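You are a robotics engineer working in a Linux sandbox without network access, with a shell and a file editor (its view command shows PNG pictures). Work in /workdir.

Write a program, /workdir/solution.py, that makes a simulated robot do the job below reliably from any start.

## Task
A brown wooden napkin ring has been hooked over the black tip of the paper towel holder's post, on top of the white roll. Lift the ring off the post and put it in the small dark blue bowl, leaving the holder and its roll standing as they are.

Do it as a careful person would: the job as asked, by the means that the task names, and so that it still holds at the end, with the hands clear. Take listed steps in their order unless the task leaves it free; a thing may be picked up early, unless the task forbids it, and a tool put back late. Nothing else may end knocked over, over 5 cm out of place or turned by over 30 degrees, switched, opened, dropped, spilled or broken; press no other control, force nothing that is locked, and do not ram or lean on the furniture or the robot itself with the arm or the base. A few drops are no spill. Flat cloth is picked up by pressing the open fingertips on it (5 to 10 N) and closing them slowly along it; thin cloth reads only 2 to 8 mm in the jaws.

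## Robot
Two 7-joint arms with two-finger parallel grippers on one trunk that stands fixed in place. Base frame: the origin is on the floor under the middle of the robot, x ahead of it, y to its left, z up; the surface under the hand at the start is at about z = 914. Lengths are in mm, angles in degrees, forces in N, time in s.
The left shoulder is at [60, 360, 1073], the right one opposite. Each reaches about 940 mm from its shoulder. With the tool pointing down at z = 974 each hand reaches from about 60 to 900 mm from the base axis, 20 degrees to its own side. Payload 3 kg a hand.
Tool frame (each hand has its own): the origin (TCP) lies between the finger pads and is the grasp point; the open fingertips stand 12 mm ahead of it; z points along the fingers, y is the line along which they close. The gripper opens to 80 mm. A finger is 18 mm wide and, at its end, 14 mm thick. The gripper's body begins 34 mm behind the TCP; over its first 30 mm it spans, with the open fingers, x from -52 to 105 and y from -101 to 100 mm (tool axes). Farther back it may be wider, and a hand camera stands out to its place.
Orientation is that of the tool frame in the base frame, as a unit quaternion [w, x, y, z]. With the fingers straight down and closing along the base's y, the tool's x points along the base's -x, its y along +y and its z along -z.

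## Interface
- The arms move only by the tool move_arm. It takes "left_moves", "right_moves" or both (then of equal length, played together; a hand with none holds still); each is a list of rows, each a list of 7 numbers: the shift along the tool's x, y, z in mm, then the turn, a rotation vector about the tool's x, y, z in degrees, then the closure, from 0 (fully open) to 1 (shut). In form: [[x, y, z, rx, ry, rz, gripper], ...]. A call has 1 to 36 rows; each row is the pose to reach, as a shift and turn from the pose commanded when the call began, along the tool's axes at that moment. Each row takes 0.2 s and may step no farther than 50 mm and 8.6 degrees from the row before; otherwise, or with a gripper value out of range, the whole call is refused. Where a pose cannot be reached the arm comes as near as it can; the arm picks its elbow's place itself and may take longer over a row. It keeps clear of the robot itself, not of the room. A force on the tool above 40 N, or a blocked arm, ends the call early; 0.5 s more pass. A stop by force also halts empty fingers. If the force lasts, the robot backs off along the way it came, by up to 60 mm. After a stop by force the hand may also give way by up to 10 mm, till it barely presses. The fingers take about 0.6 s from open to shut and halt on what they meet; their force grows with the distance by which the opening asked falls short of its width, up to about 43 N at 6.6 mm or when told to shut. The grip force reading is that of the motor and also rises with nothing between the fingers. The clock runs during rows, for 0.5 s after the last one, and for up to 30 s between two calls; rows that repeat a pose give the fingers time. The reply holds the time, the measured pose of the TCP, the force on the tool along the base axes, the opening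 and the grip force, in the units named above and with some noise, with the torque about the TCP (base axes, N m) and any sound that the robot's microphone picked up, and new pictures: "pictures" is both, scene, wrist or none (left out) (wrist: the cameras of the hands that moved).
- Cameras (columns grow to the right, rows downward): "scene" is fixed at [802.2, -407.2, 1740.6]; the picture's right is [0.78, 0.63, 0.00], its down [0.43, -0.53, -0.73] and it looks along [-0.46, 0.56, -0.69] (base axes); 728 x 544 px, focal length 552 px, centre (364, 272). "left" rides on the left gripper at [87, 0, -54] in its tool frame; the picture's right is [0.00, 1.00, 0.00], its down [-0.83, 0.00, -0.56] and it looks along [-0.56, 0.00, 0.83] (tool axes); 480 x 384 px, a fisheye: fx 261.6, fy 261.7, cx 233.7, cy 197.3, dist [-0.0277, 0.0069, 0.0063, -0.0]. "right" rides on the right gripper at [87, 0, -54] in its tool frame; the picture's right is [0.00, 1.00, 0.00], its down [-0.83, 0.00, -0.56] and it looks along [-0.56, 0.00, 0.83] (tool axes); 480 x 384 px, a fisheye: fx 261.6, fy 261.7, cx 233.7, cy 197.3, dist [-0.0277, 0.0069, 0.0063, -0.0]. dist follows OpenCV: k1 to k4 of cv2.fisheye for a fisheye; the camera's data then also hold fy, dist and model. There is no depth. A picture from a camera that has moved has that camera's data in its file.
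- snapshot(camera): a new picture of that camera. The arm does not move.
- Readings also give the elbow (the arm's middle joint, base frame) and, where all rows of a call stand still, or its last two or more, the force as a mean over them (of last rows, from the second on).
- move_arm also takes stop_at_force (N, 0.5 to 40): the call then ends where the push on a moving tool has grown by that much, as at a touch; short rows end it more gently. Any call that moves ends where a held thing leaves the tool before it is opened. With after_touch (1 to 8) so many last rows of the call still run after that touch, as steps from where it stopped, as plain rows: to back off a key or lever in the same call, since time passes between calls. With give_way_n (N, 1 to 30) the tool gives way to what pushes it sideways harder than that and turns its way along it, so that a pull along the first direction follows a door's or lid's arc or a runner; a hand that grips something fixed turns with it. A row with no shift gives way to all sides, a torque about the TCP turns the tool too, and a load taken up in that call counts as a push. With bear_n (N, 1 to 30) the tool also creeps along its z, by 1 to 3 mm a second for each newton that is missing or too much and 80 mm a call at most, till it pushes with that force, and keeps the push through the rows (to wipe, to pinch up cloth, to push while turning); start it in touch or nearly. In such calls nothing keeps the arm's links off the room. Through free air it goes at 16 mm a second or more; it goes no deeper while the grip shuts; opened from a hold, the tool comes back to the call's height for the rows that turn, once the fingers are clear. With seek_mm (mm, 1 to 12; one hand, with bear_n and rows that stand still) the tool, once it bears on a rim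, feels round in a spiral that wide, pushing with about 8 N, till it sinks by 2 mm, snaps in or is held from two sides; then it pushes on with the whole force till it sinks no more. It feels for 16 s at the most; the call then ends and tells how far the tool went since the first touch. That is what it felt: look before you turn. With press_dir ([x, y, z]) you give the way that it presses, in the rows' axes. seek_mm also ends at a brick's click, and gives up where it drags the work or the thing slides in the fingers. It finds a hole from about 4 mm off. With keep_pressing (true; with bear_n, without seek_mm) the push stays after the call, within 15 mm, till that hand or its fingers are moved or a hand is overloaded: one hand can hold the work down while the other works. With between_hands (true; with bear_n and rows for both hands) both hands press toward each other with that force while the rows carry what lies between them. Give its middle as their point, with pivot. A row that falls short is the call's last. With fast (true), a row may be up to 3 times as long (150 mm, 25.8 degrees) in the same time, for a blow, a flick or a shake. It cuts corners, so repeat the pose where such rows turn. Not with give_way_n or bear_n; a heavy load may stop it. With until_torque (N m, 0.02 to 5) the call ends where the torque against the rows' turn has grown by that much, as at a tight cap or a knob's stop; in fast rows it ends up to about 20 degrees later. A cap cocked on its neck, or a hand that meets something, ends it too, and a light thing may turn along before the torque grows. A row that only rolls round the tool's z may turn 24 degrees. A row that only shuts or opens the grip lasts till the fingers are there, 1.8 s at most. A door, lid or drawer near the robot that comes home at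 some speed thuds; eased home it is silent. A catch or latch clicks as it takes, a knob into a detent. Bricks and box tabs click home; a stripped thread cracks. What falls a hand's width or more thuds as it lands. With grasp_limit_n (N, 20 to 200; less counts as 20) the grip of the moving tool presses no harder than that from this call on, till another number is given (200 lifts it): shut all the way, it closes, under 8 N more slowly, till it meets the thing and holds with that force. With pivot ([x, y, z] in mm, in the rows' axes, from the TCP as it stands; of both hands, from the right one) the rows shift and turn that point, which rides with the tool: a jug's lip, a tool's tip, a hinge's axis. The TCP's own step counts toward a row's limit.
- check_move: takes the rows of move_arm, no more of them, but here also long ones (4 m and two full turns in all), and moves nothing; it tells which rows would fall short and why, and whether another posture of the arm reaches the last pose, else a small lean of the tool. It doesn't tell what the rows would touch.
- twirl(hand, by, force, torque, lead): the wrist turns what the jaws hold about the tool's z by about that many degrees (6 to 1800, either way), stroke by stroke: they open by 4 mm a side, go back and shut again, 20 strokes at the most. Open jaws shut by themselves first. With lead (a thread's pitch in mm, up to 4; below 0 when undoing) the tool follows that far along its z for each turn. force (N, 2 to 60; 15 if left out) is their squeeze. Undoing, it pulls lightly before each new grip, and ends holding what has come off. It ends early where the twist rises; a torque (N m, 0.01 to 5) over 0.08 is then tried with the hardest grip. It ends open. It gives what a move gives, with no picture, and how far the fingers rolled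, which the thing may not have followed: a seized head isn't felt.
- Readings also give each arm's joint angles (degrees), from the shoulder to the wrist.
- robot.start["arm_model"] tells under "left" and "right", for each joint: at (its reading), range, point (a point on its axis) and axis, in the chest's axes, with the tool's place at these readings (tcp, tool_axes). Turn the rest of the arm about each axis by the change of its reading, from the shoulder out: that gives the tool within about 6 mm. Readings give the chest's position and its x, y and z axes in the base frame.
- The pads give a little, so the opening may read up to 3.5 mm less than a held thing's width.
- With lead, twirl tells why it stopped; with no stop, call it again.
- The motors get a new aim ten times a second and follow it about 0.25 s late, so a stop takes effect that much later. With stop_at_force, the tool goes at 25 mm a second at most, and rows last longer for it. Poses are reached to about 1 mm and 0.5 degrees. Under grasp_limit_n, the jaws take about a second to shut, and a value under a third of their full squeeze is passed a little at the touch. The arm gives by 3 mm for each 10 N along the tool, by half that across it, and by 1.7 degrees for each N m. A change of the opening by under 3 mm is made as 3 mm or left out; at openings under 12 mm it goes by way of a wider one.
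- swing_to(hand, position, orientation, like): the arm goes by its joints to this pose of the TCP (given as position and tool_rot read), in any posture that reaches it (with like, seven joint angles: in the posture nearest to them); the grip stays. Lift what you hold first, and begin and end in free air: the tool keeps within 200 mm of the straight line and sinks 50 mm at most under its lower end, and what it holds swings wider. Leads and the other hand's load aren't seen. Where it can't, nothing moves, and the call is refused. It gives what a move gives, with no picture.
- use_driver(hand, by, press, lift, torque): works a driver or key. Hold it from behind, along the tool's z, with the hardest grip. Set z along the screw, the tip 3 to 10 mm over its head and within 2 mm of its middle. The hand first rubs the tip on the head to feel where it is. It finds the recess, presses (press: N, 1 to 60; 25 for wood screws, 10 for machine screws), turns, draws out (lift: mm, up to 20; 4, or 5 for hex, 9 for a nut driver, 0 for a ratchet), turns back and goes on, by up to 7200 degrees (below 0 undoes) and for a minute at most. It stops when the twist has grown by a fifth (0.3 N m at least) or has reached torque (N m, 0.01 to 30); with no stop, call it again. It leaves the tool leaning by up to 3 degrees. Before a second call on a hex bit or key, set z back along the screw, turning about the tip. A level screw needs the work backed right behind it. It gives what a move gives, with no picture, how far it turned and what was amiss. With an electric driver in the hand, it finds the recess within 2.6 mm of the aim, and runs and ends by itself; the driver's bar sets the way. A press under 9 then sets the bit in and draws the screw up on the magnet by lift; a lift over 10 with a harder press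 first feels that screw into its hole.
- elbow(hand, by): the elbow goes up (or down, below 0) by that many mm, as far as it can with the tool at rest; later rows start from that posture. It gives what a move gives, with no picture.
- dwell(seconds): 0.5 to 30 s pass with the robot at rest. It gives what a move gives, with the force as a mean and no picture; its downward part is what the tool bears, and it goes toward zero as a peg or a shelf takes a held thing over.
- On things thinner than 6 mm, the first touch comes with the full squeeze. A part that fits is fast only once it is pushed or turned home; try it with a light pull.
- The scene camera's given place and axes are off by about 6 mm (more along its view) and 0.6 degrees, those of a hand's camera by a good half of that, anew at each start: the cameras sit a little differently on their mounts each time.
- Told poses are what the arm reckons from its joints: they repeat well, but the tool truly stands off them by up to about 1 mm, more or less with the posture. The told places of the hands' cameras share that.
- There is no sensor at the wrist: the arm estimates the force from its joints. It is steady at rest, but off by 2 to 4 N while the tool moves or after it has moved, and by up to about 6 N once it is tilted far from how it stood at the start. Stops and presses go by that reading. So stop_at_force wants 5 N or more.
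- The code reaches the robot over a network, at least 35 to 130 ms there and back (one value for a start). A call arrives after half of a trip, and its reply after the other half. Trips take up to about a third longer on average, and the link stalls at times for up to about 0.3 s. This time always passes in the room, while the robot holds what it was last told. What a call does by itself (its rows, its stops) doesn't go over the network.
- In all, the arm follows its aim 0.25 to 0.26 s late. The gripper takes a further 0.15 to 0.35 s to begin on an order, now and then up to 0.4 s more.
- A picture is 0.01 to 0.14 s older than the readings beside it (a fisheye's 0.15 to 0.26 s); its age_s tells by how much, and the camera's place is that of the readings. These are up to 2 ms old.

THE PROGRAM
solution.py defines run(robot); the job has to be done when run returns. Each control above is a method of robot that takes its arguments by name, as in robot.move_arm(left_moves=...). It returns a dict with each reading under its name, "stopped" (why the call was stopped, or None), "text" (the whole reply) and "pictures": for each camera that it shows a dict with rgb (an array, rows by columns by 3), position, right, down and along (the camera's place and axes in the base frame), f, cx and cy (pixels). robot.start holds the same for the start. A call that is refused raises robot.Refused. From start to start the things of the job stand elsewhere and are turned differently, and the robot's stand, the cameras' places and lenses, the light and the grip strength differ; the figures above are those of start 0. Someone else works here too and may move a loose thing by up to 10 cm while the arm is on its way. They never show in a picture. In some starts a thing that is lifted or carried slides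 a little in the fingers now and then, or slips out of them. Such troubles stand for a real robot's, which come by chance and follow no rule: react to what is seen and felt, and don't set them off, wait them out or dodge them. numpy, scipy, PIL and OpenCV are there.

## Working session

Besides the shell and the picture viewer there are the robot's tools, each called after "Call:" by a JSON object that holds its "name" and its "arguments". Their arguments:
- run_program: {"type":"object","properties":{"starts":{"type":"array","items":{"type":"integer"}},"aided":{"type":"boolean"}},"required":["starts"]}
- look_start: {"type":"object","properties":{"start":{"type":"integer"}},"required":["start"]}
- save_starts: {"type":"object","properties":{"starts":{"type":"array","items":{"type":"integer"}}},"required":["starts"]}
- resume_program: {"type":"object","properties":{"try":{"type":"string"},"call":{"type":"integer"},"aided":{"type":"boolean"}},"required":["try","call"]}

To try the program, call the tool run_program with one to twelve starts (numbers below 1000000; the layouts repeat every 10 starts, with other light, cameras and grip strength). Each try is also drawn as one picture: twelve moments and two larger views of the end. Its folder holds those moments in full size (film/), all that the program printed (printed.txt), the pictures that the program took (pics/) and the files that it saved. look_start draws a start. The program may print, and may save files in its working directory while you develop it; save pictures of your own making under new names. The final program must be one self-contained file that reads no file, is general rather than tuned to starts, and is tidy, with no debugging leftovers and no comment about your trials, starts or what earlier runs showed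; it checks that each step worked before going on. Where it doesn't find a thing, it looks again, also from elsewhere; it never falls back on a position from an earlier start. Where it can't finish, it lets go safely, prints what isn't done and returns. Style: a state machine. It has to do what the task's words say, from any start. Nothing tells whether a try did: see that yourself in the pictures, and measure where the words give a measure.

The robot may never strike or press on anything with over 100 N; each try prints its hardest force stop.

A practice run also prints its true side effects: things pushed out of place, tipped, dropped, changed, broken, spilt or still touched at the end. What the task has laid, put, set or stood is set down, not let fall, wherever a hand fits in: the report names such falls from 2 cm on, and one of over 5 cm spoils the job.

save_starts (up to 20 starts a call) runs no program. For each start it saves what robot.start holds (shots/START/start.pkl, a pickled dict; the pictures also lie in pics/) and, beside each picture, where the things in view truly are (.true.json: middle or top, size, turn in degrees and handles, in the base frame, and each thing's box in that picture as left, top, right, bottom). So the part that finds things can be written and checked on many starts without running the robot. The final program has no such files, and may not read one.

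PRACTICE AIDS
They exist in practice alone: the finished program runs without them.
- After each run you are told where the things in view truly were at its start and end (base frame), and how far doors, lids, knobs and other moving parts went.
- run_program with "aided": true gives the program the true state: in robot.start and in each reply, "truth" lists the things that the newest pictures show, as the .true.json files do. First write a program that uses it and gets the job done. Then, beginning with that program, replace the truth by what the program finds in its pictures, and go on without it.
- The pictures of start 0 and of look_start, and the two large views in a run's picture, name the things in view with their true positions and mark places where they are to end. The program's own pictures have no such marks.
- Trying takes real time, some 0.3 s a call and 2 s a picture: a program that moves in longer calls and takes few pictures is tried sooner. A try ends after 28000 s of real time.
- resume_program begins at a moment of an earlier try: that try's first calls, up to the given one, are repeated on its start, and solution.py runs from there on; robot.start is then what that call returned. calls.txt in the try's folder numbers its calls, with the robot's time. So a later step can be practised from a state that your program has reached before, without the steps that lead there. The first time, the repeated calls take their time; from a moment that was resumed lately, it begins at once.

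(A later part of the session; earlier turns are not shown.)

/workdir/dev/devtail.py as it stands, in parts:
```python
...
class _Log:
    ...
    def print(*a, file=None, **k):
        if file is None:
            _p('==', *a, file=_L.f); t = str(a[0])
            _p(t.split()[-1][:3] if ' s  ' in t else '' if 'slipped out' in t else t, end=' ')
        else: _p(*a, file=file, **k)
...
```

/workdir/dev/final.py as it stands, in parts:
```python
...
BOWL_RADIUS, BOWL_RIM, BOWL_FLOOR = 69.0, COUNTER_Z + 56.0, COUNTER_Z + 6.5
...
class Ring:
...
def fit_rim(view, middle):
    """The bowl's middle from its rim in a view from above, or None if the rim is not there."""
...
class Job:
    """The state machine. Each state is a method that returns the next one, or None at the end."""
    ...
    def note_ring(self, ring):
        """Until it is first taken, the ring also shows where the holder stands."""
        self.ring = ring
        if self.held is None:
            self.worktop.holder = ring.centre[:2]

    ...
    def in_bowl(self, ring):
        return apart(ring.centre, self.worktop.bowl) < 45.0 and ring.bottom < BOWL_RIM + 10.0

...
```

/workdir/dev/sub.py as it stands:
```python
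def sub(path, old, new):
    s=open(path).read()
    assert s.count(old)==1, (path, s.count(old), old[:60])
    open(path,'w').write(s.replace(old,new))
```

```bash
cd /workdir; cat dev/build.sh; wc -l dev/p*.py; cat dev/p1_head.py dev/p4_job.py
```

```text
#!/bin/bash
cd /workdir
cat dev/p1_head.py dev/p2_vision.py dev/p3_plan.py dev/p4_job.py dev/p5_states.py > dev/final.py
cp dev/final.py solution.py
for f in "$@"; do cat $f >> solution.py; done
python3 -m pyflakes dev/final.py 2>/dev/null; python3 -c "import ast;ast.parse(open('solution.py').read())"; awk 'length>100{print FILENAME": "FNR" too long"}' dev/final.py; wc -l dev/final.py
   86 dev/p1_head.py
  329 dev/p2_vision.py
  203 dev/p3_plan.py
  223 dev/p4_job.py
  183 dev/p5_states.py
    9 dev/pics.py
   25 dev/probe.py
   62 dev/proto.py
 1120 total
"""Lift the napkin ring off the paper towel holder's post and set it down in the dark blue bowl.

Lengths are in mm and angles in degrees, in the robot's base frame unless stated otherwise.
"""
from collections import Counter
from dataclasses import dataclass, replace
from functools import cached_property
from itertools import product

import cv2
import numpy as np
from scipy.optimize import least_squares
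from scipy.spatial.transform import Rotation

UP = np.array([0.0, 0.0, 1.0])

# The counter, and the part of the space over it that the hands can work in.
COUNTER_Z = 914.0
WORK_X = (250.0, 950.0)
WORK_Y = (-600.0, 600.0)

# The things. Outlines are lists of (height, radius).
RING_RADIUS, RING_BORE, RING_HEIGHT = 23.5, 16.5, 25.0
RING_OUTLINE = ((-RING_HEIGHT / 2, RING_RADIUS), (RING_HEIGHT / 2, RING_RADIUS))
ROLL_RADIUS, ROLL_TOP = 47.0, COUNTER_Z + 283.0
POST_RADIUS, POST_TOP = 15.0, ROLL_TOP + 45.0  # the post ends in an upright loop of that radius
FOOT_RADIUS, FOOT_TOP = 60.0, COUNTER_Z + 8.0
HOLDER_OUTLINE = ((FOOT_TOP, FOOT_RADIUS), (ROLL_TOP, ROLL_RADIUS), (POST_TOP, POST_RADIUS))
BOWL_RADIUS, BOWL_RIM, BOWL_FLOOR = 69.0, COUNTER_Z + 56.0, COUNTER_Z + 6.5
BOWL_INSIDE = ((BOWL_FLOOR, 31.0), (BOWL_FLOOR + 17.0, 54.0), (BOWL_RIM, 66.0))
CUP_RADIUS, CUP_TOP = 48.0, COUNTER_Z + 252.0
CUP_OUTLINE = ((0.0, 33.0), (100.0, 45.0), (204.0, CUP_RADIUS))

# The robot.
SIDES = {"left": 1.0, "right": -1.0}
UPPER_ARM, FOREARM, WRIST_OFFSET, TOOL_LENGTH = 326.6, 392.8, 88.0, 207.0
EASY_REACH = 698.0  # from shoulder to wrist, with the elbow still bent
FULL_OPENING = 80.0
# A black finger pad as the hand's camera sees it: (outward from the jaw's face, toward the tip).
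PAD_OUTLINE = ((-0.3, 13.0), (10.4, 13.0), (15.0, 0.0), (6.6, -9.0), (-1.3, -9.0), (-2.4, -4.0),
               (-1.7, -2.0), (-4.2, 2.5), (-4.2, 5.5), (-1.5, 9.5))
PAD_TOWARD_TIP = np.array([0.527, 0.0, 0.850])  # in the tool's axes, across the line of sight

# At this height of the TCP, a ring that is held by its very edge still clears the post.
TRAVEL_Z = POST_TOP + 2.0 * RING_RADIUS
LIFT = 55.0  # straight up from a grasp, this frees the ring from the post
TOUCH_FORCE, BUMP_FORCE = 6.0, 10.0
SNAG_FORCE = 4.5  # the ring weighs next to nothing: a load like this is the holder coming along


def unit(vector):
    return vector / np.linalg.norm(vector, axis=-1, keepdims=True)


def compass(count):
    """That many directions in a plane, evenly spread."""
    angles = np.linspace(0.0, 2.0 * np.pi, count, endpoint=False)
    return np.column_stack([np.cos(angles), np.sin(angles)])


def cross_axes(axis):
    """Two unit vectors at right angles to the axis and to each other."""
    first = unit(np.cross(axis, np.eye(3)[np.argmin(np.abs(axis))]))
    return np.array([first, np.cross(axis, first)])


def turned_shape(origin, axis, outline):
    """Points on the circles of a round thing."""
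    circle = compass(48) @ cross_axes(axis)
    return np.vstack([origin + height * axis + radius * circle for height, radius in outline])


def at_height(xy, z):
    xy = np.asarray(xy, float)[..., :2]
    return np.concatenate([xy, np.full(xy.shape[:-1] + (1,), z)], axis=-1)


def apart(a, b):
    """Distance as seen from above."""
    return np.linalg.norm(np.asarray(a)[..., :2] - np.asarray(b)[..., :2], axis=-1)


def in_workspace(point):
    return WORK_X[0] < point[0] < WORK_X[1] and WORK_Y[0] < point[1] < WORK_Y[1]


# ---------------------------------------------------------------------------------- moving

class Rig:
    """The robot with its latest readings and its cameras."""

    def __init__(self, robot):
        self.robot = robot
        self.reading = robot.start
        self.arms = {side: Arm(self, side) for side in SIDES}

    def view(self, camera):
        """That camera's picture in the latest reading."""
        picture = self.reading["pictures"][camera]
        return self.arms[camera].view(picture) if camera in self.arms else View(picture)

    def look(self, camera):
        self.reading = {**self.reading, **self.robot.snapshot(camera=camera)}
        return self.view(camera)


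class Arm:
    """One arm. Its moves tell whether they ran to their end."""

    MOST_ROWS = 34

    def __init__(self, rig, side):
        self.rig, self.side = rig, side
        self.opening = FULL_OPENING
        self.camera_errors = []
        start = rig.reading
        self.shoulder = (np.array(start["chest position"])
                         + np.array(start["arm_model"][side]["point"][0]) @ start["chest axes"])

    @property
    def position(self):
        return np.array(self.rig.reading[f"{self.side}_position"], float)

    @property
    def turn(self):
        return Rotation.from_quat(np.roll(self.rig.reading[f"{self.side}_tool_rot"], -1))

    @property
    def width(self):
        return self.rig.reading[f"{self.side}_width"]

    @property
    def load(self):
        return -self.rig.reading[f"{self.side}_force"][2]

    @property
    def holds(self):
        """Whether something as thick as the ring keeps the jaws from shutting."""
        return self.opening == 0.0 and self.width > RING_HEIGHT - 8.0

    def view(self, picture):
        """A view from this hand, with the camera's place corrected by the sight of the fingers."""
        if self.width > FULL_OPENING - 1.0 and len(self.camera_errors) < 3:
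            error = camera_error(View(picture), self.position, self.turn)
            if error is not None:
                self.camera_errors.append(error)
        error = np.median(self.camera_errors, axis=0) if self.camera_errors else np.zeros(3)
        return View(picture, self.turn.apply(error))

    def look(self):
        return self.rig.look(self.side)

    def play(self, steps, **options):
        closure = 1.0 - self.opening / FULL_OPENING
        rows = [[*map(float, step), float(closure)] for step in steps]
        self.rig.reading = self.rig.robot.move_arm(**{f"{self.side}_moves": rows}, **options)
        return self.rig.reading["stopped"] is None

    def grip(self, opening):
        if opening != self.opening:
            self.opening = opening
            self.play(np.zeros((2, 6)))

    def move(self, position, turn, step=28.0, force=None):
        """Go straight to a pose at about so many mm a row, or feel the way up to a force."""
        options = {} if force is None else {"stop_at_force": force}
        while True:
            way = np.concatenate([self.turn.inv().apply(position - self.position),
                                  (self.turn.inv() * turn).as_rotvec(degrees=True)])
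            count = int(max(np.linalg.norm(way[:3]) / step, np.linalg.norm(way[3:]) / 5.2)) + 1
            shares = np.arange(1, count + 1) / count
            if force is None:
                shares = 0.5 - 0.5 * np.cos(np.pi * shares)
            before, width = self.position, self.width
            finished = self.play(np.outer(shares[:self.MOST_ROWS], way), **options)
            if self.width < width - 3.0:
                # What was held has slipped: give the jaws time to shut on it, or on nothing.
                self.rig.reading = self.rig.robot.dwell(seconds=1.0)
            if not finished:
                return False
            if count <= self.MOST_ROWS or np.linalg.norm(self.position - before) < 10.0:
                return np.linalg.norm(self.position - position) < 12.0

    def reach(self, position, turn, **options):
        """As move, but leaning the hand where the arm would fall short."""
        return self.move(position, lean_to_reach(self.shoulder, position, turn), **options)

    def rise(self):
        """Go straight up until clear of all things, the first part by itself."""
        heights = (min(self.position[2] + LIFT, TRAVEL_Z), TRAVEL_Z)
        return all(self.position[2] > z - 5.0 or self.reach(at_height(self.position, z), self.turn)
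                   for z in heights)

    def fly(self, position, turn):
        """Go up, then across to a position that is at least as high."""
        return self.rise() and self.reach(position, turn)

    def come_over(self, plan, height, **options):
        """Go to that height over a planned pose; by way of the top, unless nearly in line."""
        position = plan.position + height * UP
        turn = lean_to_reach(self.shoulder, self.position, plan.turn)
        if apart(self.position, position) > 15.0 or (turn * self.turn.inv()).magnitude() > 0.15:
            if not self.fly(at_height(position, max(position[2], TRAVEL_Z)), plan.turn):
                return False
            if position[2] >= TRAVEL_Z:
                return True
        return self.reach(position, plan.turn, **options)


# ------------------------------------------------------------------------------------- job

class Job:
    """The state machine. Each state is a method that returns the next one, or None at the end."""

    MOST_VISITS = 8
    # Where a hand looks from for what is missing: x, y toward its own side, z, heading inward.
    LOOKOUTS = ((420.0, 150.0, 1380.0, 15.0), (520.0, 40.0, 1330.0, 10.0),
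                (330.0, 90.0, 1340.0, -10.0), (560.0, 230.0, 1300.0, 45.0))

    def __init__(self, robot):
        self.rig = Rig(robot)
        self.worktop = Worktop()
        self.views = [self.rig.view(camera) for camera in (*SIDES, "scene")]
        self.arm = None         # the working arm, once chosen
        self.plan = None        # the grasp or the release that the hand is heading for
        self.ring = None        # the ring where it lies, or where it was taken from
        self.held = None        # the ring in the tool's axes, since it was grasped
        self.grasp = None       # the plan by which it was grasped
        self.blocked = []       # headings at which a grasp has failed
        self.trouble = None

    def run(self):
        visits = Counter()
        state = self.survey
        while state is not None:
            visits[state] += 1
            if visits[state] > self.MOST_VISITS:
                state = self.fail(f"the step '{state.__name__}' kept failing")
            print(f"{self.rig.reading['time_s']:5.1f} s  {state.__name__}")
            try:
                state = state()
            except self.rig.robot.Refused as refusal:
                state = None if self.trouble else self.fail(f"a move was refused ({refusal})")
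        print(f"Not done: {self.trouble}." if self.trouble else "Done: the ring lies in the bowl.")

    def fail(self, trouble):
        self.trouble = trouble
        return self.give_up

    # Looking

    def look_all(self, arm):
        """New views from all cameras, that hand's first."""
        self.views = [arm.look(), self.other(arm).look(), self.rig.look("scene")]
        return self.views

    def look_around(self):
        """Yields the latest views, and then views from one lookout after another."""
        yield self.views
        for arm in [self.arm] if self.arm else self.rig.arms.values():
            self.park(self.other(arm))
            own = SIDES[arm.side]
            for x, y, z, heading in self.LOOKOUTS:
                arm.fly(np.array([x, own * y, z]), attitude(-own * heading))
                yield self.look_all(arm)

    def other(self, arm):
        return next(other for other in self.rig.arms.values() if other is not arm)

    def park(self, arm):
        """Draw a hand back toward the trunk, from where its camera overlooks the counter."""
        own = SIDES[arm.side]
        beside = 200.0 if self.worktop.holder is None else own * self.worktop.holder[1] + 140.0
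        position = np.array([250.0, own * np.clip(beside, 180.0, 280.0), 1470.0])
        if np.linalg.norm(position - arm.position) > 40.0:
            arm.fly(position, attitude(-own * 25.0, 8.0))

    def note_things(self, views):
        """Bring the worktop up to date; tells whether the bowl was seen."""
        top = self.worktop
        bowl, cup = find_bowl(views), find_cup(views)
        top.bowl = top.bowl if bowl is None else bowl
        top.cup = top.cup if cup is None else cup
        if self.held is not None:
            holder = find_holder(views, top.holder, top.bowl)
            if holder is not None and apart(holder, top.holder) > 30.0:
                top.holder = holder
        return bowl is not None

    def note_ring(self, ring):
        """Until it is first taken, the ring also shows where the holder stands."""
        self.ring = ring
        if self.held is None:
            self.worktop.holder = ring.centre[:2]

    def note_hold(self, view):
        """Note how the ring sits between the fingers, as it may have slid."""
        arm = self.arm
        expected = self.held.carried(arm.position, arm.turn)
        blobs = matching_blobs([view], expected.centre)
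        for free_axis in (False, True) if blobs else ():
            ring, misfit = fit_ring(blobs, expected, free_axis)
            if misfit < 2.5 and np.linalg.norm(ring.centre - arm.position) < 35.0:
                self.held = ring.seen_from(arm.position, arm.turn)
                break

    def in_bowl(self, ring):
        return apart(ring.centre, self.worktop.bowl) < 45.0 and ring.bottom < BOWL_RIM + 10.0
```

```bash
cd /workdir; cat dev/p5_states.py
```

```text
    # States

    def survey(self):
        """Find the ring and the bowl."""
        earlier = []
        for views in self.look_around():
            ring = find_ring(views + earlier)
            if self.note_things(views) and ring is not None:
                self.note_ring(ring.settled(UP))
                return self.finish if self.held and self.in_bowl(ring) else self.choose
            earlier.append(views[0])
        return self.fail("the ring or the bowl was not found")

    def choose(self):
        """Choose the hand that best takes the ring and gets it to the bowl."""
        choices = []
        for arm in self.rig.arms.values():
            grasp = plan_grasp(self.worktop, arm.shoulder, self.ring, self.blocked)
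            release = grasp and plan_release(
                self.worktop, arm.shoulder, self.ring.seen_from(grasp.position, grasp.turn))
            if release:
                # The nearer arm has more ways into a bowl that has been moved meanwhile.
                cost = grasp.cost + release.cost + 0.2 * apart(arm.shoulder, self.worktop.bowl)
                choices.append((cost, arm, grasp))
        if not choices:
            return self.fail("no hand can get at both the ring and the bowl")
        _, self.arm, self.plan = min(choices, key=lambda choice: choice[0])
        self.park(self.other(self.arm))
        return self.approach

    def approach(self):
        """Come down toward the ring in stages, each time measuring it and planning anew."""
        arm, views = self.arm, []
        top = TRAVEL_Z - self.plan.position[2]
        for height in ([top] if top > 150.0 else []) + [100.0, 50.0]:
            # Low down there may be things that the plan knows nothing of.
            force = BUMP_FORCE if self.plan.position[2] + height < ROLL_TOP else None
            if not arm.come_over(self.plan, height, force=force):
                return self.avoid
            if views:
                views = [arm.look(), views[0]]
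            else:
                views = self.look_all(arm)
                self.note_things(views)
            if not matching_blobs(views[:1], self.ring.centre):
                return self.withdraw
            blobs = matching_blobs(views, self.ring.centre)
            self.note_ring(fit_posed_ring(blobs, self.ring.centre)[0].settled(blobs[0].sight))
            self.plan = plan_grasp(self.worktop, arm.shoulder, self.ring, self.blocked)
            if self.plan is None:
                return self.withdraw
        return self.enclose

    def enclose(self):
        """Lower the open fingers around the ring; if it shows, it must lie between them."""
        arm, plan = self.arm, self.plan
        arm.grip(plan.opening)
        if not (arm.come_over(plan, 45.0) and arm.move(plan.position, plan.turn, 5.0, TOUCH_FORCE)):
            return self.avoid
        blobs = matching_blobs([arm.look()], self.ring.centre)
        if blobs and apart(fit_ring(blobs, self.ring)[0].centre, self.ring.centre) > 7.0:
            return self.avoid
        return self.close

    def close(self):
        """Shut the fingers; they must halt at the ring's width."""
        arm = self.arm
        arm.grip(0.0)
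        held = self.ring.seen_from(arm.position, arm.turn).squared()
        if abs(arm.width - held.width) > 7.0:
            return self.avoid
        self.held, self.grasp = held, self.plan
        return self.lift

    def lift(self):
        """Draw the ring off the post and up. If it snags, it goes back the way it came."""
        arm, plan = self.arm, self.plan
        unloaded, passed = arm.load, [plan.position]
        for shift in self.worktop.way_out(self.ring):
            arrived = arm.move(plan.position + shift, plan.turn, 5.0, TOUCH_FORCE)
            if not arm.holds:
                return self.lose
            if not arrived or arm.load - unloaded > SNAG_FORCE:
                for position in reversed(passed):
                    arm.move(position, plan.turn, 2.0, TOUCH_FORCE)
                return self.avoid
            passed.append(plan.position + shift)
        self.blocked = []
        return self.carry

    def carry(self):
        """Bring the ring over the bowl, and find the bowl again from there."""
        arm = self.arm
        self.plan = plan_release(self.worktop, arm.shoulder, self.held)
        if self.plan is None:
            return self.fail("the hand does not fit into the bowl where it stands")
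        arm.fly(at_height(self.plan.position, TRAVEL_Z), self.plan.turn)
        self.look_all(arm)
        for views in self.look_around():
            if not arm.holds:
                return self.lose
            if self.note_things(views):
                self.note_hold(views[0])
                return self.lower
        return self.fail("the bowl was not found again")

    def lower(self):
        """Come down into the bowl in stages, each time checking the bowl's rim and the hold."""
        arm = self.arm
        for height in (160.0, 70.0, None):
            self.plan = plan_release(self.worktop, arm.shoulder, self.held)
            if self.plan is None:
                return self.carry
            if height is None:
                return self.touch_down
            arrived = arm.come_over(self.plan, height)
            view = arm.look()
            if not arm.holds:
                return self.lose
            bowl = fit_rim(view, self.worktop.bowl)
            if not arrived or bowl is None:
                return self.carry
            self.worktop.bowl = bowl
            self.note_hold(view)

    def touch_down(self):
        """Feel for the bowl's floor, and check that it is the floor that the ring has come to."""
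        arm, plan = self.arm, self.plan
        if arm.come_over(plan, 18.0, step=12.0):
            floor = at_height(plan.position, max(plan.position[2] - 6.0, plan.lowest_z))
            arm.move(floor, plan.turn, 1.5, TOUCH_FORCE)
        view = arm.look()
        if not arm.holds:
            return self.lose
        self.note_hold(view)
        ring = self.held.carried(arm.position, arm.turn)
        there = fit_rim(view, self.worktop.bowl) is not None and self.in_bowl(ring)
        return self.release if there and ring.bottom < BOWL_FLOOR + 16.0 else self.carry

    def release(self):
        """Open just enough to let go without touching the bowl."""
        self.arm.grip(max(self.plan.opening, self.arm.width + 9.0))
        return self.withdraw

    def lose(self):
        """The jaws have shut on nothing: the ring has to be looked for where it fell."""
        print("The ring slipped out of the fingers.")
        return self.withdraw

    def avoid(self):
        """This grasp did not work: the next one comes at the ring another way."""
        self.blocked.append(self.plan.heading)
        self.arm.grip(self.plan.opening)
        return self.withdraw

    def withdraw(self):
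        """Take the empty hand up, clear of all things, and look at what there is now."""
        self.arm.rise()
        self.arm.grip(FULL_OPENING)
        self.look_all(self.arm)
        return self.survey

    def finish(self):
        """The ring is in the bowl and the hands are clear; see that the holder still stands."""
        for views in self.look_around():
            if find_holder(views, self.worktop.holder, self.worktop.bowl) is not None:
                return None
        return self.fail("the ring is in the bowl, but the holder was not seen standing")

    def give_up(self):
        """Put a ring that is still held back where it was taken, and take the hand away."""
        arm = self.arm
        if arm is not None:
            if arm.holds and self.grasp is not None:
                place = self.ring.centre - self.grasp.turn.apply(self.held.centre)
                arm.come_over(replace(self.grasp, position=place), LIFT)
                arm.move(place, self.grasp.turn, 1.5, TOUCH_FORCE)
                arm.grip(self.grasp.opening)
            arm.rise()


def run(robot):
    Job(robot).run()
```

```bash
cd /workdir; cat dev/p2_vision.py
```

```text
# ---------------------------------------------------------------------------------- seeing

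class View:
    """A picture with its camera. Its colours are taken relative to its own bright parts."""

    def __init__(self, picture, shift=0.0):
        self.origin = np.asarray(picture["position"], float) + shift
        self.axes = np.array([picture[name] for name in ("right", "down", "along")], float)
        self.focal = np.array([picture["f"], picture.get("fy", picture["f"])], float)
        self.middle = np.array([picture["cx"], picture["cy"]], float)
        self.fisheye = picture["dist"] if picture.get("model") == "fisheye" else None
        smooth = cv2.GaussianBlur(np.asarray(picture["rgb"], np.float32), (0, 0), 0.8)
        red, green, blue = np.moveaxis(np.log(smooth + 6.0), -1, 0)
        bright = green >= np.percentile(green, 60)
        self.light, self.red, self.yellow = (
            layer - np.median(layer[bright]) for layer in (green, red - green, green - blue))
        self.pink = (self.red > 0.55) & (self.yellow < -0.05)

    def stretch(self, angle):
        return 1.0 + sum(k * angle ** (2 * i + 2) for i, k in enumerate(self.fisheye))

    def pixels(self, points):
        local = (points - self.origin) @ self.axes.T
        if self.fisheye is None:
            scale = 1.0 / np.maximum(local[..., 2:], 1e-3)
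        else:
            off_axis = np.linalg.norm(local[..., :2], axis=-1, keepdims=True) + 1e-9
            angle = np.arctan2(off_axis, local[..., 2:])
            scale = angle * self.stretch(angle) / off_axis
        return self.middle + self.focal * local[..., :2] * scale

    def rays(self, pixels):
        flat = (np.asarray(pixels, float) - self.middle) / self.focal
        if self.fisheye is None:
            return unit(at_height(flat, 1.0)) @ self.axes
        angle = bent = np.linalg.norm(flat, axis=-1, keepdims=True) + 1e-9
        for _ in range(6):
            angle = bent / self.stretch(angle)
        return np.concatenate([flat * np.sin(angle) / bent, np.cos(angle)], axis=-1) @ self.axes

    def sample(self, layer, points):
        """The layer's values at a 2-D array of points; NaN outside of the picture."""
        pixels = np.clip(self.pixels(points), -1e4, 1e4).astype(np.float32)
        return cv2.remap(layer, pixels, None, cv2.INTER_LINEAR, borderValue=np.nan)

    def blobs(self, mask, least_area):
        mask = cv2.morphologyEx(mask.astype(np.uint8), cv2.MORPH_CLOSE, np.ones((3, 3), np.uint8))
        contours, _ = cv2.findContours(mask, cv2.RETR_EXTERNAL, cv2.CHAIN_APPROX_SIMPLE)
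        return [Blob(self, cv2.convexHull(contour)[:, 0])
                for contour in contours if cv2.contourArea(contour) >= least_area]

    @cached_property
    def brown_blobs(self):
        near_pink = cv2.dilate(self.pink.astype(np.uint8), np.ones((3, 3), np.uint8)) > 0
        brown = (self.red > 0.25) & (self.yellow > 0.16) & (self.red + self.yellow > 0.5)
        return self.blobs(brown & ~near_pink, 40)


class Blob:
    """A patch of colour, kept as how far it reaches to each side of its line of sight."""

    WAYS = compass(32)

    def __init__(self, view, hull):
        rays = view.rays(hull)
        self.view = view
        self.sight = unit(rays.min(axis=0) + rays.max(axis=0))
        self.sides = self.WAYS @ cross_axes(self.sight)
        self.reach = self.extent(rays)
        self.half_width = self.reach.mean()
        self.size = self.half_width * view.focal[0]

    def extent(self, rays):
        return (rays @ self.sides.T / np.maximum(rays @ self.sight, 1e-3)[:, None]).max(axis=0)

    def misfit(self, shape):
        """By how many pixels the shape's silhouette overreaches the patch, on each side."""
        return (self.extent(shape - self.view.origin) - self.reach) * self.view.focal[0]

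    def bore_contrast(self, ring):
        """From -1 to 1: how clearly that ring's near face shows light around a dark bore."""
        sight = ring.centre - self.view.origin
        aside = 2.0 * self.misfit(ring.shape) @ self.sides / len(self.sides) / self.view.focal[0]
        face = ring.axis * np.copysign(1.0, -ring.axis @ sight)
        middle = ring.centre - aside * np.linalg.norm(sight) + face * RING_HEIGHT / 2
        circles = np.multiply.outer(RING_BORE + np.array([3.0, -2.5]), self.WAYS @ cross_axes(face))
        rim, bore = self.view.sample(self.view.light, middle + circles)
        return np.nan_to_num(np.clip((rim - bore) / 0.3, -1.0, 1.0)).mean()

    def off_sight(self, point):
        return np.linalg.norm(np.cross(point - self.view.origin, self.sight))


@dataclass
class Ring:
    centre: np.ndarray
    axis: np.ndarray

    @property
    def shape(self):
        return turned_shape(self.centre, self.axis, RING_OUTLINE)

    @property
    def bottom(self):
        return self.shape[:, 2].min()

    @property
    def tilt(self):
        return np.degrees(np.arccos(min(1.0, abs(self.axis[2]))))

    @property
    def width(self):
        """Its extent along y: between the jaws, if the ring is given in the tool's axes."""
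        return np.ptp(self.shape[:, 1])

    @property
    def faces_pads(self):
        """Whether a ring in the tool's axes turns its faces to the pads, rather than its wall."""
        return abs(self.axis[1]) > 0.7

    def settled(self, sight):
        """The ring slid along a line of sight onto the counter or the roll, if nearly there."""
        lift = min(COUNTER_Z - self.bottom, ROLL_TOP - self.bottom, key=abs)
        return Ring(self.centre + sight * lift / sight[2], self.axis) if abs(lift) < 10.0 else self

    def seen_from(self, position, turn):
        """The ring in the axes of a tool at that pose."""
        return Ring(turn.inv().apply(self.centre - position), turn.inv().apply(self.axis))

    def carried(self, position, turn):
        """A ring in the tool's axes, in the base frame with the tool at that pose."""
        return Ring(turn.apply(self.centre) + position, turn.apply(self.axis))

    def squared(self):
        """A ring in the tool's axes as the jaws leave it: centred, and square to the pads."""
        across = np.array([1.0, 0.0, 1.0])
        axis = self.axis * (1.0 - across if self.faces_pads else across)
        return Ring(self.centre * across, unit(axis))


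def fit_ring(blobs, guess, free_axis=False):
    """The ring whose silhouettes match the blobs best, and its mean misfit in pixels."""
    sideways = cross_axes(guess.axis) * free_axis

    def ring_of(values):
        return Ring(guess.centre + values[:3], unit(guess.axis + values[3:] @ sideways / 30.0))

    def misfit(values):
        # At a price, each blob may lie a little aside, and blur may have swollen or shrunk it.
        shape, flaws = ring_of(values[:5]).shape, values[5:].reshape(-1, 3)
        sides = [blob.misfit(shape) + Blob.WAYS @ flaw[:2] + flaw[2]
                 for blob, flaw in zip(blobs, flaws)]
        return np.concatenate(sides + [0.05 * values[3:5], (flaws * (2.0, 2.0, 4.0)).ravel()])

    fit = least_squares(misfit, np.full(5 + 3 * len(blobs), 0.1), loss="soft_l1", max_nfev=40)
    return ring_of(fit.x[:5]), np.abs(fit.fun[:len(blobs) * len(Blob.WAYS)]).mean()


def fit_posed_ring(blobs, centre):
    """As fit_ring, in any attitude. The ring counts as lying flat unless it clearly does not."""
    def doubt(fit):
        # Two attitudes can have the same silhouette, but they show the bore in different places.
        contrasts = [blob.bore_contrast(fit[0]) for blob in blobs]
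        return fit[1] * np.exp(-1.2 * np.average(contrasts, weights=[b.size for b in blobs]))

    flat = fit_ring(blobs, Ring(centre, UP))
    if doubt(flat) < 0.5:
        return flat
    axes = [unit(np.append(way, rise)) for way, rise in zip(compass(8), (0.0, 0.8) * 4)]
    tipped = min((fit_ring(blobs, Ring(centre, axis), free_axis=True) for axis in axes), key=doubt)
    return tipped if doubt(tipped) < 0.7 * doubt(flat) else flat


def matching_blobs(views, centre):
    """Of each view that has one, the blob that a ring near this place would make."""
    def fits(blob):
        radius = blob.half_width * (centre - blob.view.origin) @ blob.sight
        return blob.off_sight(centre) < 25.0 and 0.72 < radius / RING_RADIUS < 1.3

    fitting = (list(filter(fits, view.brown_blobs)) for view in views)
    return [min(blobs, key=lambda blob: blob.off_sight(centre)) for blobs in fitting if blobs]


def find_ring(views):
    """The ring that most of these views agree on, two at the least; or None."""
    found, explained = [], set()
    for blob in (blob for view in views for blob in view.brown_blobs):
        places = [blob.view.origin + blob.sight * RING_RADIUS * size / blob.half_width
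                  for size in np.linspace(0.8, 1.15, 15)]
        places = [place for place in places
                  if in_workspace(place) and COUNTER_Z - 200.0 < place[2] < POST_TOP + 40.0]
        if not places or blob in explained:
            continue
        place = max(places, key=lambda place: sum(
            30.0 - other.off_sight(place) for other in matching_blobs(views, place)))
        group = matching_blobs(views, place)
        while len(group) > 1:
            ring, misfit = fit_posed_ring(group, place)
            size = np.mean([other.size for other in group])
            if in_workspace(ring.centre) and misfit < 0.7 + 0.06 * size:
                found.append((-len(group), misfit / size, ring))
                explained.update(group)
                break
            # Glare or something in the way may have cut a blob short.
            group.remove(max(group, key=lambda other: np.std(other.misfit(ring.shape))))
    return min(found, key=lambda entry: entry[:2])[2] if found else None


def circle_scores(view, grid, height, radius, band):
    """For each grid point, how much of a circle around it is dark inside and light outside."""
    step = grid[1, 0, 0] - grid[0, 0, 0]
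    light = view.sample(view.light, at_height(grid, height))
    pad = int((radius + band) / step) + 2
    light = np.pad(light, pad, constant_values=np.nan)

    def shifted(offset):
        row, column = pad + np.rint(offset / step).astype(int)
        return light[row:row + grid.shape[0], column:column + grid.shape[1]]

    score = 0.0
    for way in compass(40):
        inside, outside = shifted(way * (radius - band)), shifted(way * (radius + band))
        score = score + np.nan_to_num(np.clip(outside - inside, -0.3, 0.7) * (inside < -0.8))
    return score / (40 * 0.7)


def find_circle(views, height, radius, band, bounds, allowed=lambda grid: True):
    """The middle of the best such circle within the bounds, and its score in each view."""
    rim = radius + band
    grid = np.stack(np.meshgrid(*(np.arange(low - rim, high + rim, 2.5) for low, high in bounds),
                                indexing="ij"), axis=-1)
    scores = np.array([circle_scores(view, grid, height, radius, band) for view in views])
    blurred = [cv2.dilate(score.astype(np.float32), np.ones((3, 3), np.uint8)) for score in scores]
    total = np.sum(np.maximum(blurred, 0.0) ** 2 + 0.1 * scores, axis=0) * allowed(grid)
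    row, column = np.unravel_index(np.argmax(total), total.shape)
    return grid[row, column], np.array(blurred)[:, row, column]


def fit_rim(view, middle):
    """The bowl's middle from its rim in a view from above, or None if the rim is not there."""
    ways = compass(72)
    radii = BOWL_RADIUS + np.arange(-12.0, 12.1, 0.5)
    for _ in range(2):
        spokes = at_height(middle + ways[:, None] * radii[:, None], BOWL_RIM)
        light = np.exp(np.minimum(view.sample(view.light, spokes), -0.4))
        rise = np.nan_to_num(light[:, 6:] - light[:, :-6]) * (light[:, :-6] < 0.4)
        clear = rise.max(axis=1) > 0.1
        if clear.sum() < 24:
            return None
        edge = middle + ways[clear] * radii[3:-3][rise[clear].argmax(axis=1), None]
        fit = least_squares(lambda v: np.append(apart(edge, v) - v[2], v[2] - BOWL_RADIUS),
                            [*middle, BOWL_RADIUS], loss="cauchy", f_scale=1.5)
        middle = fit.x[:2]
    fits = np.sum(np.abs(fit.fun) < 2.5) >= 28 and abs(fit.x[2] - BOWL_RADIUS) < 5.0
    return middle if fits else None


def find_bowl(views):
    """The bowl's middle as seen from above, or None. The first view that shows its rim counts."""
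    middle, scores = find_circle(views, BOWL_RIM, BOWL_RADIUS, 7.0, (WORK_X, WORK_Y))
    for view, score in zip(views, scores):
        refined = fit_rim(view, middle) if score > 0.5 else None
        if refined is not None:
            return refined
    return None


def find_holder(views, near, bowl):
    """The middle of the holder's black foot, looked for around a place, or None."""
    bounds = [(value - 110.0, value + 110.0) for value in near[:2]]
    middle, scores = find_circle(views, FOOT_TOP - 2.0, FOOT_RADIUS, 4.0, bounds,
                                 lambda grid: apart(grid, bowl) > BOWL_RADIUS + 35.0)
    return middle if scores.max() > 0.42 else None


def find_cup(views):
    """The foot of the tall pink cup on the counter, or None. Parts of it may be hidden."""
    blobs = [blob for view in views for blob in view.blobs(view.pink, 300)]

    def misfits(xy, group):
        shape = turned_shape(at_height(xy, COUNTER_Z), UP, CUP_OUTLINE)
        return [np.maximum(blob.misfit(shape), -60.0) for blob in group]

    def agreement(xy):
        return sum(np.exp(-np.abs(misfit) / 8.0).mean() * (np.percentile(misfit, 25) > -12.0)
                   for misfit in misfits(xy, blobs))

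    places = [blob.view.origin + blob.sight * (z - blob.view.origin[2]) / blob.sight[2]
              for blob in blobs for z in COUNTER_Z + np.arange(20.0, 200.0, 10.0)
              if blob.sight[2] < -0.2]
    places = [place[:2] for place in places if in_workspace(place)]
    place = max(places, key=agreement, default=None)
    if place is None or agreement(place) < 0.2:
        return None
    group = [blob for blob, misfit in zip(blobs, misfits(place, blobs))
             if np.percentile(misfit, 25) > -12.0]
    return least_squares(lambda xy: np.concatenate(misfits(xy, group)), place,
                         loss="cauchy", f_scale=2.0).x


def camera_error(view, position, turn):
    """How far a hand's camera sits from its told place, in the tool's axes, or None.

    It is the shift that lays the outlines of the wide open finger pads on their edges.
    """
    corners = np.array(PAD_OUTLINE)
    edge, outward = [], []
    for start, end in zip(corners, np.roll(corners, -1, axis=0)):
        count = int(np.linalg.norm(end - start) / 1.5) + 1
        edge += [start + (end - start) * (i + 0.5) / count for i in range(count)]
        outward += [unit(np.array([start[1] - end[1], end[0] - start[0]]))] * count

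    def on_pads(flat):
        across = np.outer(flat[:, 0] + FULL_OPENING / 2, (0.0, 1.0, 0.0))
        along = np.outer(flat[:, 1], PAD_TOWARD_TIP)
        return position + turn.apply(np.vstack([along + across, along - across]))

    best = np.zeros(3)
    for step, count, band in ((1.5, 7, 1.3), (0.4, 5, 0.6)):
        shifts = best + step * np.array(list(product(range(-count, count + 1), repeat=3)))
        inside, outside = (
            view.sample(view.light, on_pads(np.array(edge) + sign * band * np.array(outward))
                        - turn.apply(shifts)[:, None]) for sign in (-1.0, 1.0))
        rise = np.nan_to_num(outside - inside)
        scores = np.where(rise > 0.0, np.sqrt(np.clip(rise, 0.0, 1.5)), -0.2).mean(axis=1)
        best = shifts[np.argmax(scores)]
    return best if scores.max() > 0.6 else None
```

```bash
cd /workdir; cat dev/p3_plan.py; cat dev/devtail.py dev/drop.py dev/modes.py
```

```text
# -------------------------------------------------------------------------------- planning

def attitude(heading, pitch=0.0, roll=0.0):
    """Fingers down, camera looking along the heading; pitch points the fingers that way."""
    return Rotation.from_euler("ZYX", [heading, 180.0 - pitch, roll], degrees=True)


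def bearing(start, end):
    return np.degrees(np.arctan2(end[1] - start[1], end[0] - start[0]))


def angle_between_lines(a, b):
    return abs((a - b + 90.0) % 180.0 - 90.0)


def box_points(xs, ys, zs):
    """Points on the walls and the front face of a box in the tool's axes."""
    x, y = (np.linspace(low, high, int((high - low) / 7.0) + 2) for low, high in (xs, ys))
    face = np.array(list(product(x, y)))
    wall = face[np.isin(face[:, 0], xs) | np.isin(face[:, 1], ys)]
    return np.vstack([at_height(face, zs[0])] + [at_height(wall, z) for z in zs[1:]])


HAND_POINTS = np.vstack([
    box_points((-32.0, 32.0), (-102.0, 102.0), (-34.0, -100.0, -160.0)),
    box_points((-52.0, 105.0), (-24.0, 24.0), (-34.0, -100.0)),
    turned_shape(np.zeros(3), -UP, ((100.0, 50.0), (190.0, 50.0), (280.0, 50.0)))])


def finger_points(opening):
    one = box_points((-9.0, 9.0), (opening / 2, opening / 2 + 14.0), (12.0,))
    return np.vstack([one, one * (1.0, -1.0, 1.0)])


def wrist_of(shoulder, position, turn):
    """The wrist's middle and the forearm's way from there, with the elbow up."""
    fingers = turn.apply(UP)
    root = position - TOOL_LENGTH * fingers
    forearm = shoulder - root
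    for _ in range(2):
        wrist = root + WRIST_OFFSET * unit(forearm - (forearm @ fingers) * fingers)
        span = np.linalg.norm(shoulder - wrist)
        line = (shoulder - wrist) / span
        cosine = (FOREARM ** 2 + span ** 2 - UPPER_ARM ** 2) / (2.0 * FOREARM * span)
        rise = np.arccos(np.clip(cosine, -1.0, 1.0)) + np.radians(12.0)
        forearm = np.cos(rise) * line + np.sin(rise) * unit(UP - line[2] * line)
    return wrist, forearm


def reaches(shoulder, position, turn):
    return np.linalg.norm(wrist_of(shoulder, position, turn)[0] - shoulder) < EASY_REACH


def lean_to_reach(shoulder, position, turn):
    """The turn, leaned away from the shoulder just as far as it takes to reach the position."""
    axis = unit(np.cross(position - shoulder, UP))
    for lean in np.arange(0.0, 41.0):
        leaned = Rotation.from_rotvec(axis * lean, degrees=True) * turn
        if reaches(shoulder, position, leaned):
            break
    return leaned


def wrist_points(shoulder, position, turn):
    """Points on the wrist and the forearm, which bulges out to its left."""
    wrist, forearm = wrist_of(shoulder, position, turn)
    left = unit(np.cross(forearm, turn.apply(UP)))
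    return np.vstack([
        turned_shape(wrist, left, ((-60.0, 55.0), (40.0, 55.0), (90.0, 55.0), (130.0, 45.0))),
        turned_shape(wrist + 85.0 * left, forearm, ((90.0, 40.0), (170.0, 40.0))),
        turned_shape(wrist, forearm, ((200.0, 65.0), (280.0, 65.0)))])


@dataclass
class Plan:
    """Where the TCP is to go, straight down from above, and how good that is."""
    position: np.ndarray
    turn: Rotation
    heading: float
    opening: float
    cost: float
    lowest_z: float


class Worktop:
    """What is known to stand on the counter, each thing by its middle as seen from above."""

    def __init__(self):
        self.holder = self.bowl = self.cup = None

    def ground(self, points):
        """The height of whatever lies under each point."""
        heights, radii = zip(*BOWL_INSIDE)
        out = apart(points, self.bowl)
        height = np.where(out < BOWL_RADIUS + 4.0, np.interp(out, radii, heights), COUNTER_Z)
        for top, radius in HOLDER_OUTLINE:
            height = np.maximum(height, top * (apart(points, self.holder) < radius + 4.0))
        return height

    def clearance(self, points):
        """The least gap between the points and the tall things."""
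        tall = ((self.holder, ROLL_RADIUS, ROLL_TOP), (self.cup, CUP_RADIUS, CUP_TOP))
        return min(np.maximum(apart(points, middle) - radius, points[:, 2] - top).min()
                   for middle, radius, top in tall if middle is not None)

    def unhooking(self, ring):
        """The shift that draws the ring off the post along its own axis; None if it is not on."""
        outward = ring.centre - at_height(self.holder, ROLL_TOP)
        axis = ring.axis * np.copysign(1.0, ring.axis @ outward)
        to_loop = at_height(self.holder, POST_TOP - POST_RADIUS) - ring.centre
        free = POST_RADIUS + RING_HEIGHT / 2 + 6.0
        if abs(to_loop @ axis) > free or np.linalg.norm(np.cross(to_loop, axis)) > 18.0:
            return None
        shift = to_loop + (free + 4.0) * axis
        return at_height(shift, max(shift[2], 3.0))

    def way_out(self, ring):
        """The shifts, each from the grasp, by which the ring comes free and clear."""
        shift = self.unhooking(ring)
        if shift is None:
            return [LIFT * UP]
        return [shift] if shift[2] > LIFT - 10.0 else [shift, at_height(shift, LIFT)]

    def rate(self, shoulder, position, turn, heading, opening, cost, most_gap):
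        """The plan to come down on a position, or as near as things allow; None if too far off."""
        hand = position + turn.apply(HAND_POINTS)
        points = np.vstack([hand, position + turn.apply(finger_points(opening))])
        lowest_z = position[2] + (self.ground(points) - points[:, 2]).max() + 2.0
        gap = max(0.0, lowest_z - position[2])
        if gap > most_gap:
            return None
        room = self.clearance(np.vstack([hand, wrist_points(shoulder, position, turn)]) + gap * UP)
        if room < 4.0:
            return None
        cost += 1.5 * gap + max(0.0, 35.0 - room) ** 2 / 20.0
        return Plan(position + gap * UP, turn, heading, opening, cost, lowest_z)


def cheapest(options, rate):
    """The best plan of the options, which begin with a cost that rating can only add to."""
    best = None
    for option in sorted(options, key=lambda option: option[0]):
        if best is not None and option[0] >= best.cost:
            break
        plan = rate(*option)
        if plan is not None and (best is None or plan.cost < best.cost):
            best = plan
    return best


def plan_grasp(worktop, shoulder, ring, blocked):
    """A grasp from above across the ring, with a heading unlike the blocked ones."""
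    natural = bearing(shoulder, ring.centre)
    faces_free = ring.tilt > 70.0 and worktop.unhooking(ring) is None

    def skew(heading):
        """How far the pads are from meeting a tipped ring's wall, or its two faces, squarely."""
        off = angle_between_lines(heading, bearing((0.0, 0.0), ring.axis)) * (ring.tilt > 20.0)
        return min(off, 90.0 - off) if faces_free else off

    options = [(0.03 * abs(heading - natural) + 0.4 * abs(pitch) + 0.8 * abs(roll) + 2.0 * narrow
                + 100.0 * any(angle_between_lines(heading, other) < 30.0 for other in blocked)
                + 0.1 * skew(heading) ** 2, heading, pitch, roll, narrow)
               for heading in natural + np.arange(-97.5, 98.0, 7.5) if skew(heading) < 25.0
               for pitch, roll, narrow
               in product(np.arange(-30.0, 36.0, 2.5), (0.0, -7.0, 7.0), (False, True))]

    def rate(cost, heading, pitch, roll, narrow):
        turn = attitude(heading, pitch, roll)
        seen = ring.seen_from(0.0, turn)
        opening = min(seen.width + 14.0, FULL_OPENING) if narrow else FULL_OPENING
        tips = turn.apply(finger_points(opening))[:, 2].min()
        # The pads go as deep as the ring's middle; on its faces, they must stay above the bore.
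        best_z = ring.centre[2] + (RING_BORE + 1.0) * seen.faces_pads
        position = at_height(ring.centre, max(best_z, ring.bottom + 3.0 - tips))
        if not reaches(shoulder, position + LIFT * UP, turn):
            return None
        most_gap = best_z + 5.0 + 5.0 * abs(ring.axis[2]) - position[2]
        return worktop.rate(shoulder, position, turn, heading, opening, cost, most_gap)

    return cheapest(options, rate)


def plan_release(worktop, shoulder, held):
    """A pose that stands the ring on the bowl's floor; held is the ring in the tool's axes."""
    natural = bearing(shoulder, worktop.bowl)
    leans = np.arange(-20.0, 21.0, 5.0)
    options = [(0.05 * abs(heading - natural) + 0.6 * np.hypot(pitch, roll), heading, pitch, roll)
               for heading, pitch, roll
               in product(natural + np.arange(-90.0, 91.0, 7.5), leans, leans)]

    def rate(cost, heading, pitch, roll):
        turn = attitude(heading, pitch, roll)
        hanging = held.carried(0.0, turn)
        position = at_height(worktop.bowl - hanging.centre[:2], BOWL_FLOOR - hanging.bottom)
        if not reaches(shoulder, position + LIFT * UP, turn):
            return None
        opening = held.width + 9.0
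        return worktop.rate(shoulder, position, turn, heading, opening, cost, most_gap=14.0)

    return cheapest(options, rate)




# ---- dev logging
import pickle as _pk
_run = run
class _Log:
    def __init__(s, robot):
        s._r = robot; s.start = robot.start; s.Refused = robot.Refused; s.log = [('start', {}, robot.start)]; s.n = 0
        s.f = open('trace.txt', 'w')
    def __getattr__(s, name):
        fn = getattr(s._r, name)
        def call(**kw):
            r = fn(**kw); s.log.append((name, kw, r)); s.n += 1
            side = 'left' if 'left_moves' in kw else 'right'
            rows = kw.get(side + '_moves')
            print(s.n, name, kw.get('camera') or (side, len(rows or ()), kw.get('stop_at_force')), r.get('time_s'), r.get(side + '_position'), r.get(side + '_force'), r.get(side + '_width'), r.get('stopped'), file=s.f)
            return r
        return call
def _traced(name):
    fn = globals()[name]
    def wrap(*a, **k):
        out = fn(*a, **k)
        o = out
        if isinstance(o, Plan): o = ('plan', o.position, (o.turn.as_euler('ZYX', degrees=True)), 'up', o.turn.apply(UP), round(o.opening), round(o.cost, 1), round(o.lowest_z))
        if isinstance(o, Ring): o = (o.centre, round(o.tilt))
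        print('     ', name, o, file=_L.f)
        return out
    globals()[name] = wrap
def run(robot):
    global _L
    np.set_printoptions(precision=1, suppress=True, linewidth=200)
    _L = _Log(robot)
    for n in ('plan_grasp', 'plan_release', 'find_ring', 'find_bowl', 'find_cup', 'find_holder', 'fit_rim', 'camera_error'): _traced(n)
    for n in ('note_ring', 'note_hold'):
        def mk(fn, n):
            def w(self, x):
                fn(self, x); r = self.ring if n == 'note_ring' else self.held
                print('     ', n, r.centre, r.axis * 100, file=_L.f)
            return w
        setattr(Job, n, mk(getattr(Job, n), n))
    global print
    _p = print
    def print(*a, file=None, **k):
        if file is None:
            _p('==', *a, file=_L.f); t = str(a[0])
            _p(t.split()[-1][:3] if ' s  ' in t else '' if 'slipped out' in t else t, end=' ')
        else: _p(*a, file=file, **k)
    try:
        _hook(_L) if '_hook' in globals() else None
        _run(_L)
    finally:
        _L.f.close(); _pk.dump(_L.log, open('log.pkl', 'wb'))


def _hook(L):
    rng = np.random.default_rng(int(abs(np.sum(L.start['pictures']['scene']['position'])) * 1000))
    mode = rng.choice(_MODES); share = rng.uniform(0.1, 0.9)
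    print(f'[{mode} {share:.1f}]')
    real = L._r; state = {'done': False}
    class R:
        def __getattr__(s, n): return getattr(real, n)
        def move_arm(s, **kw):
            key = 'right_moves' if 'right_moves' in kw else 'left_moves'
            rows = np.array(kw[key]); far = np.linalg.norm(rows[-1, :3])
            kind = None
            if rows[-1, 6] == 1.0 and far > 40:
                kind = 'lift' if 'stop_at_force' in kw else 'down' if rows[-1, 2] > 0.9 * far else 'fly'
            if kind == mode and not state['done']:
                state['done'] = True
                k = max(0, int(share * len(rows)) - 1); rows[k:, 6] = 1 - 58 / 80
                real.move_arm(**{**kw, key: rows.tolist()})
                return real.move_arm(**{key: [[0, 0, 0, 0, 0, 0, 1.0]] * 2})
            return real.move_arm(**kw)
    L._r = R()
_MODES=['lift','fly','fly','down']
```

```bash
cd /workdir; cat dev/sub.py; python3 - <<'E'
exec(open('dev/sub.py').read())
sub('dev/p5_states.py', "unloaded, passed = arm.load, [plan.position]", "unloaded, passed = max(arm.load, 0.0), [plan.position]")
sub('dev/p5_states.py', """        there = fit_rim(view, self.worktop.bowl) is not None and self.in_bowl(ring)
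        return self.release if there and ring.bottom < BOWL_FLOOR + 16.0 else self.carry
""", """        there = self.in_bowl(ring) and ring.bottom < BOWL_FLOOR + 16.0
        return self.release if there else self.carry
""")
E
cat > dev/moved.py <<'E'


def _hook(L):
    rng = np.random.default_rng(int(abs(np.sum(L.start['pictures']['scene']['position'])) * 1000))
    mode = rng.choice(['ring', 'bowl1', 'bowl2'])
    a = rng.uniform(0, 2 * np.pi); d = rng.uniform(20, 100) * np.array([np.cos(a), np.sin(a), 0])
    print(f'[{mode} {d[:2].round()}]')
    state = {'done': False}
    if mode == 'ring':
        real = Job.choose
        def choose(self):
            if not state['done']:
                state['done'] = True
                self.note_ring(Ring(self.ring.centre + d, self.ring.axis))
            return real(self)
        Job.choose = choose
    else:
        name = 'carry' if mode == 'bowl1' else 'lower'
        real = getattr(Job, name)
        def step(self):
            if not state['done']:
                state['done'] = True
                self.worktop.bowl = self.worktop.bowl + d[:2]
            return real(self)
        step.__name__ = name
        setattr(Job, name, step)
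E
dev/build.sh dev/devtail.py dev/moved.py
```

```text
def sub(path, old, new):
    s=open(path).read()
    assert s.count(old)==1, (path, s.count(old), old[:60])
    open(path,'w').write(s.replace(old,new))
1024 dev/final.py
```

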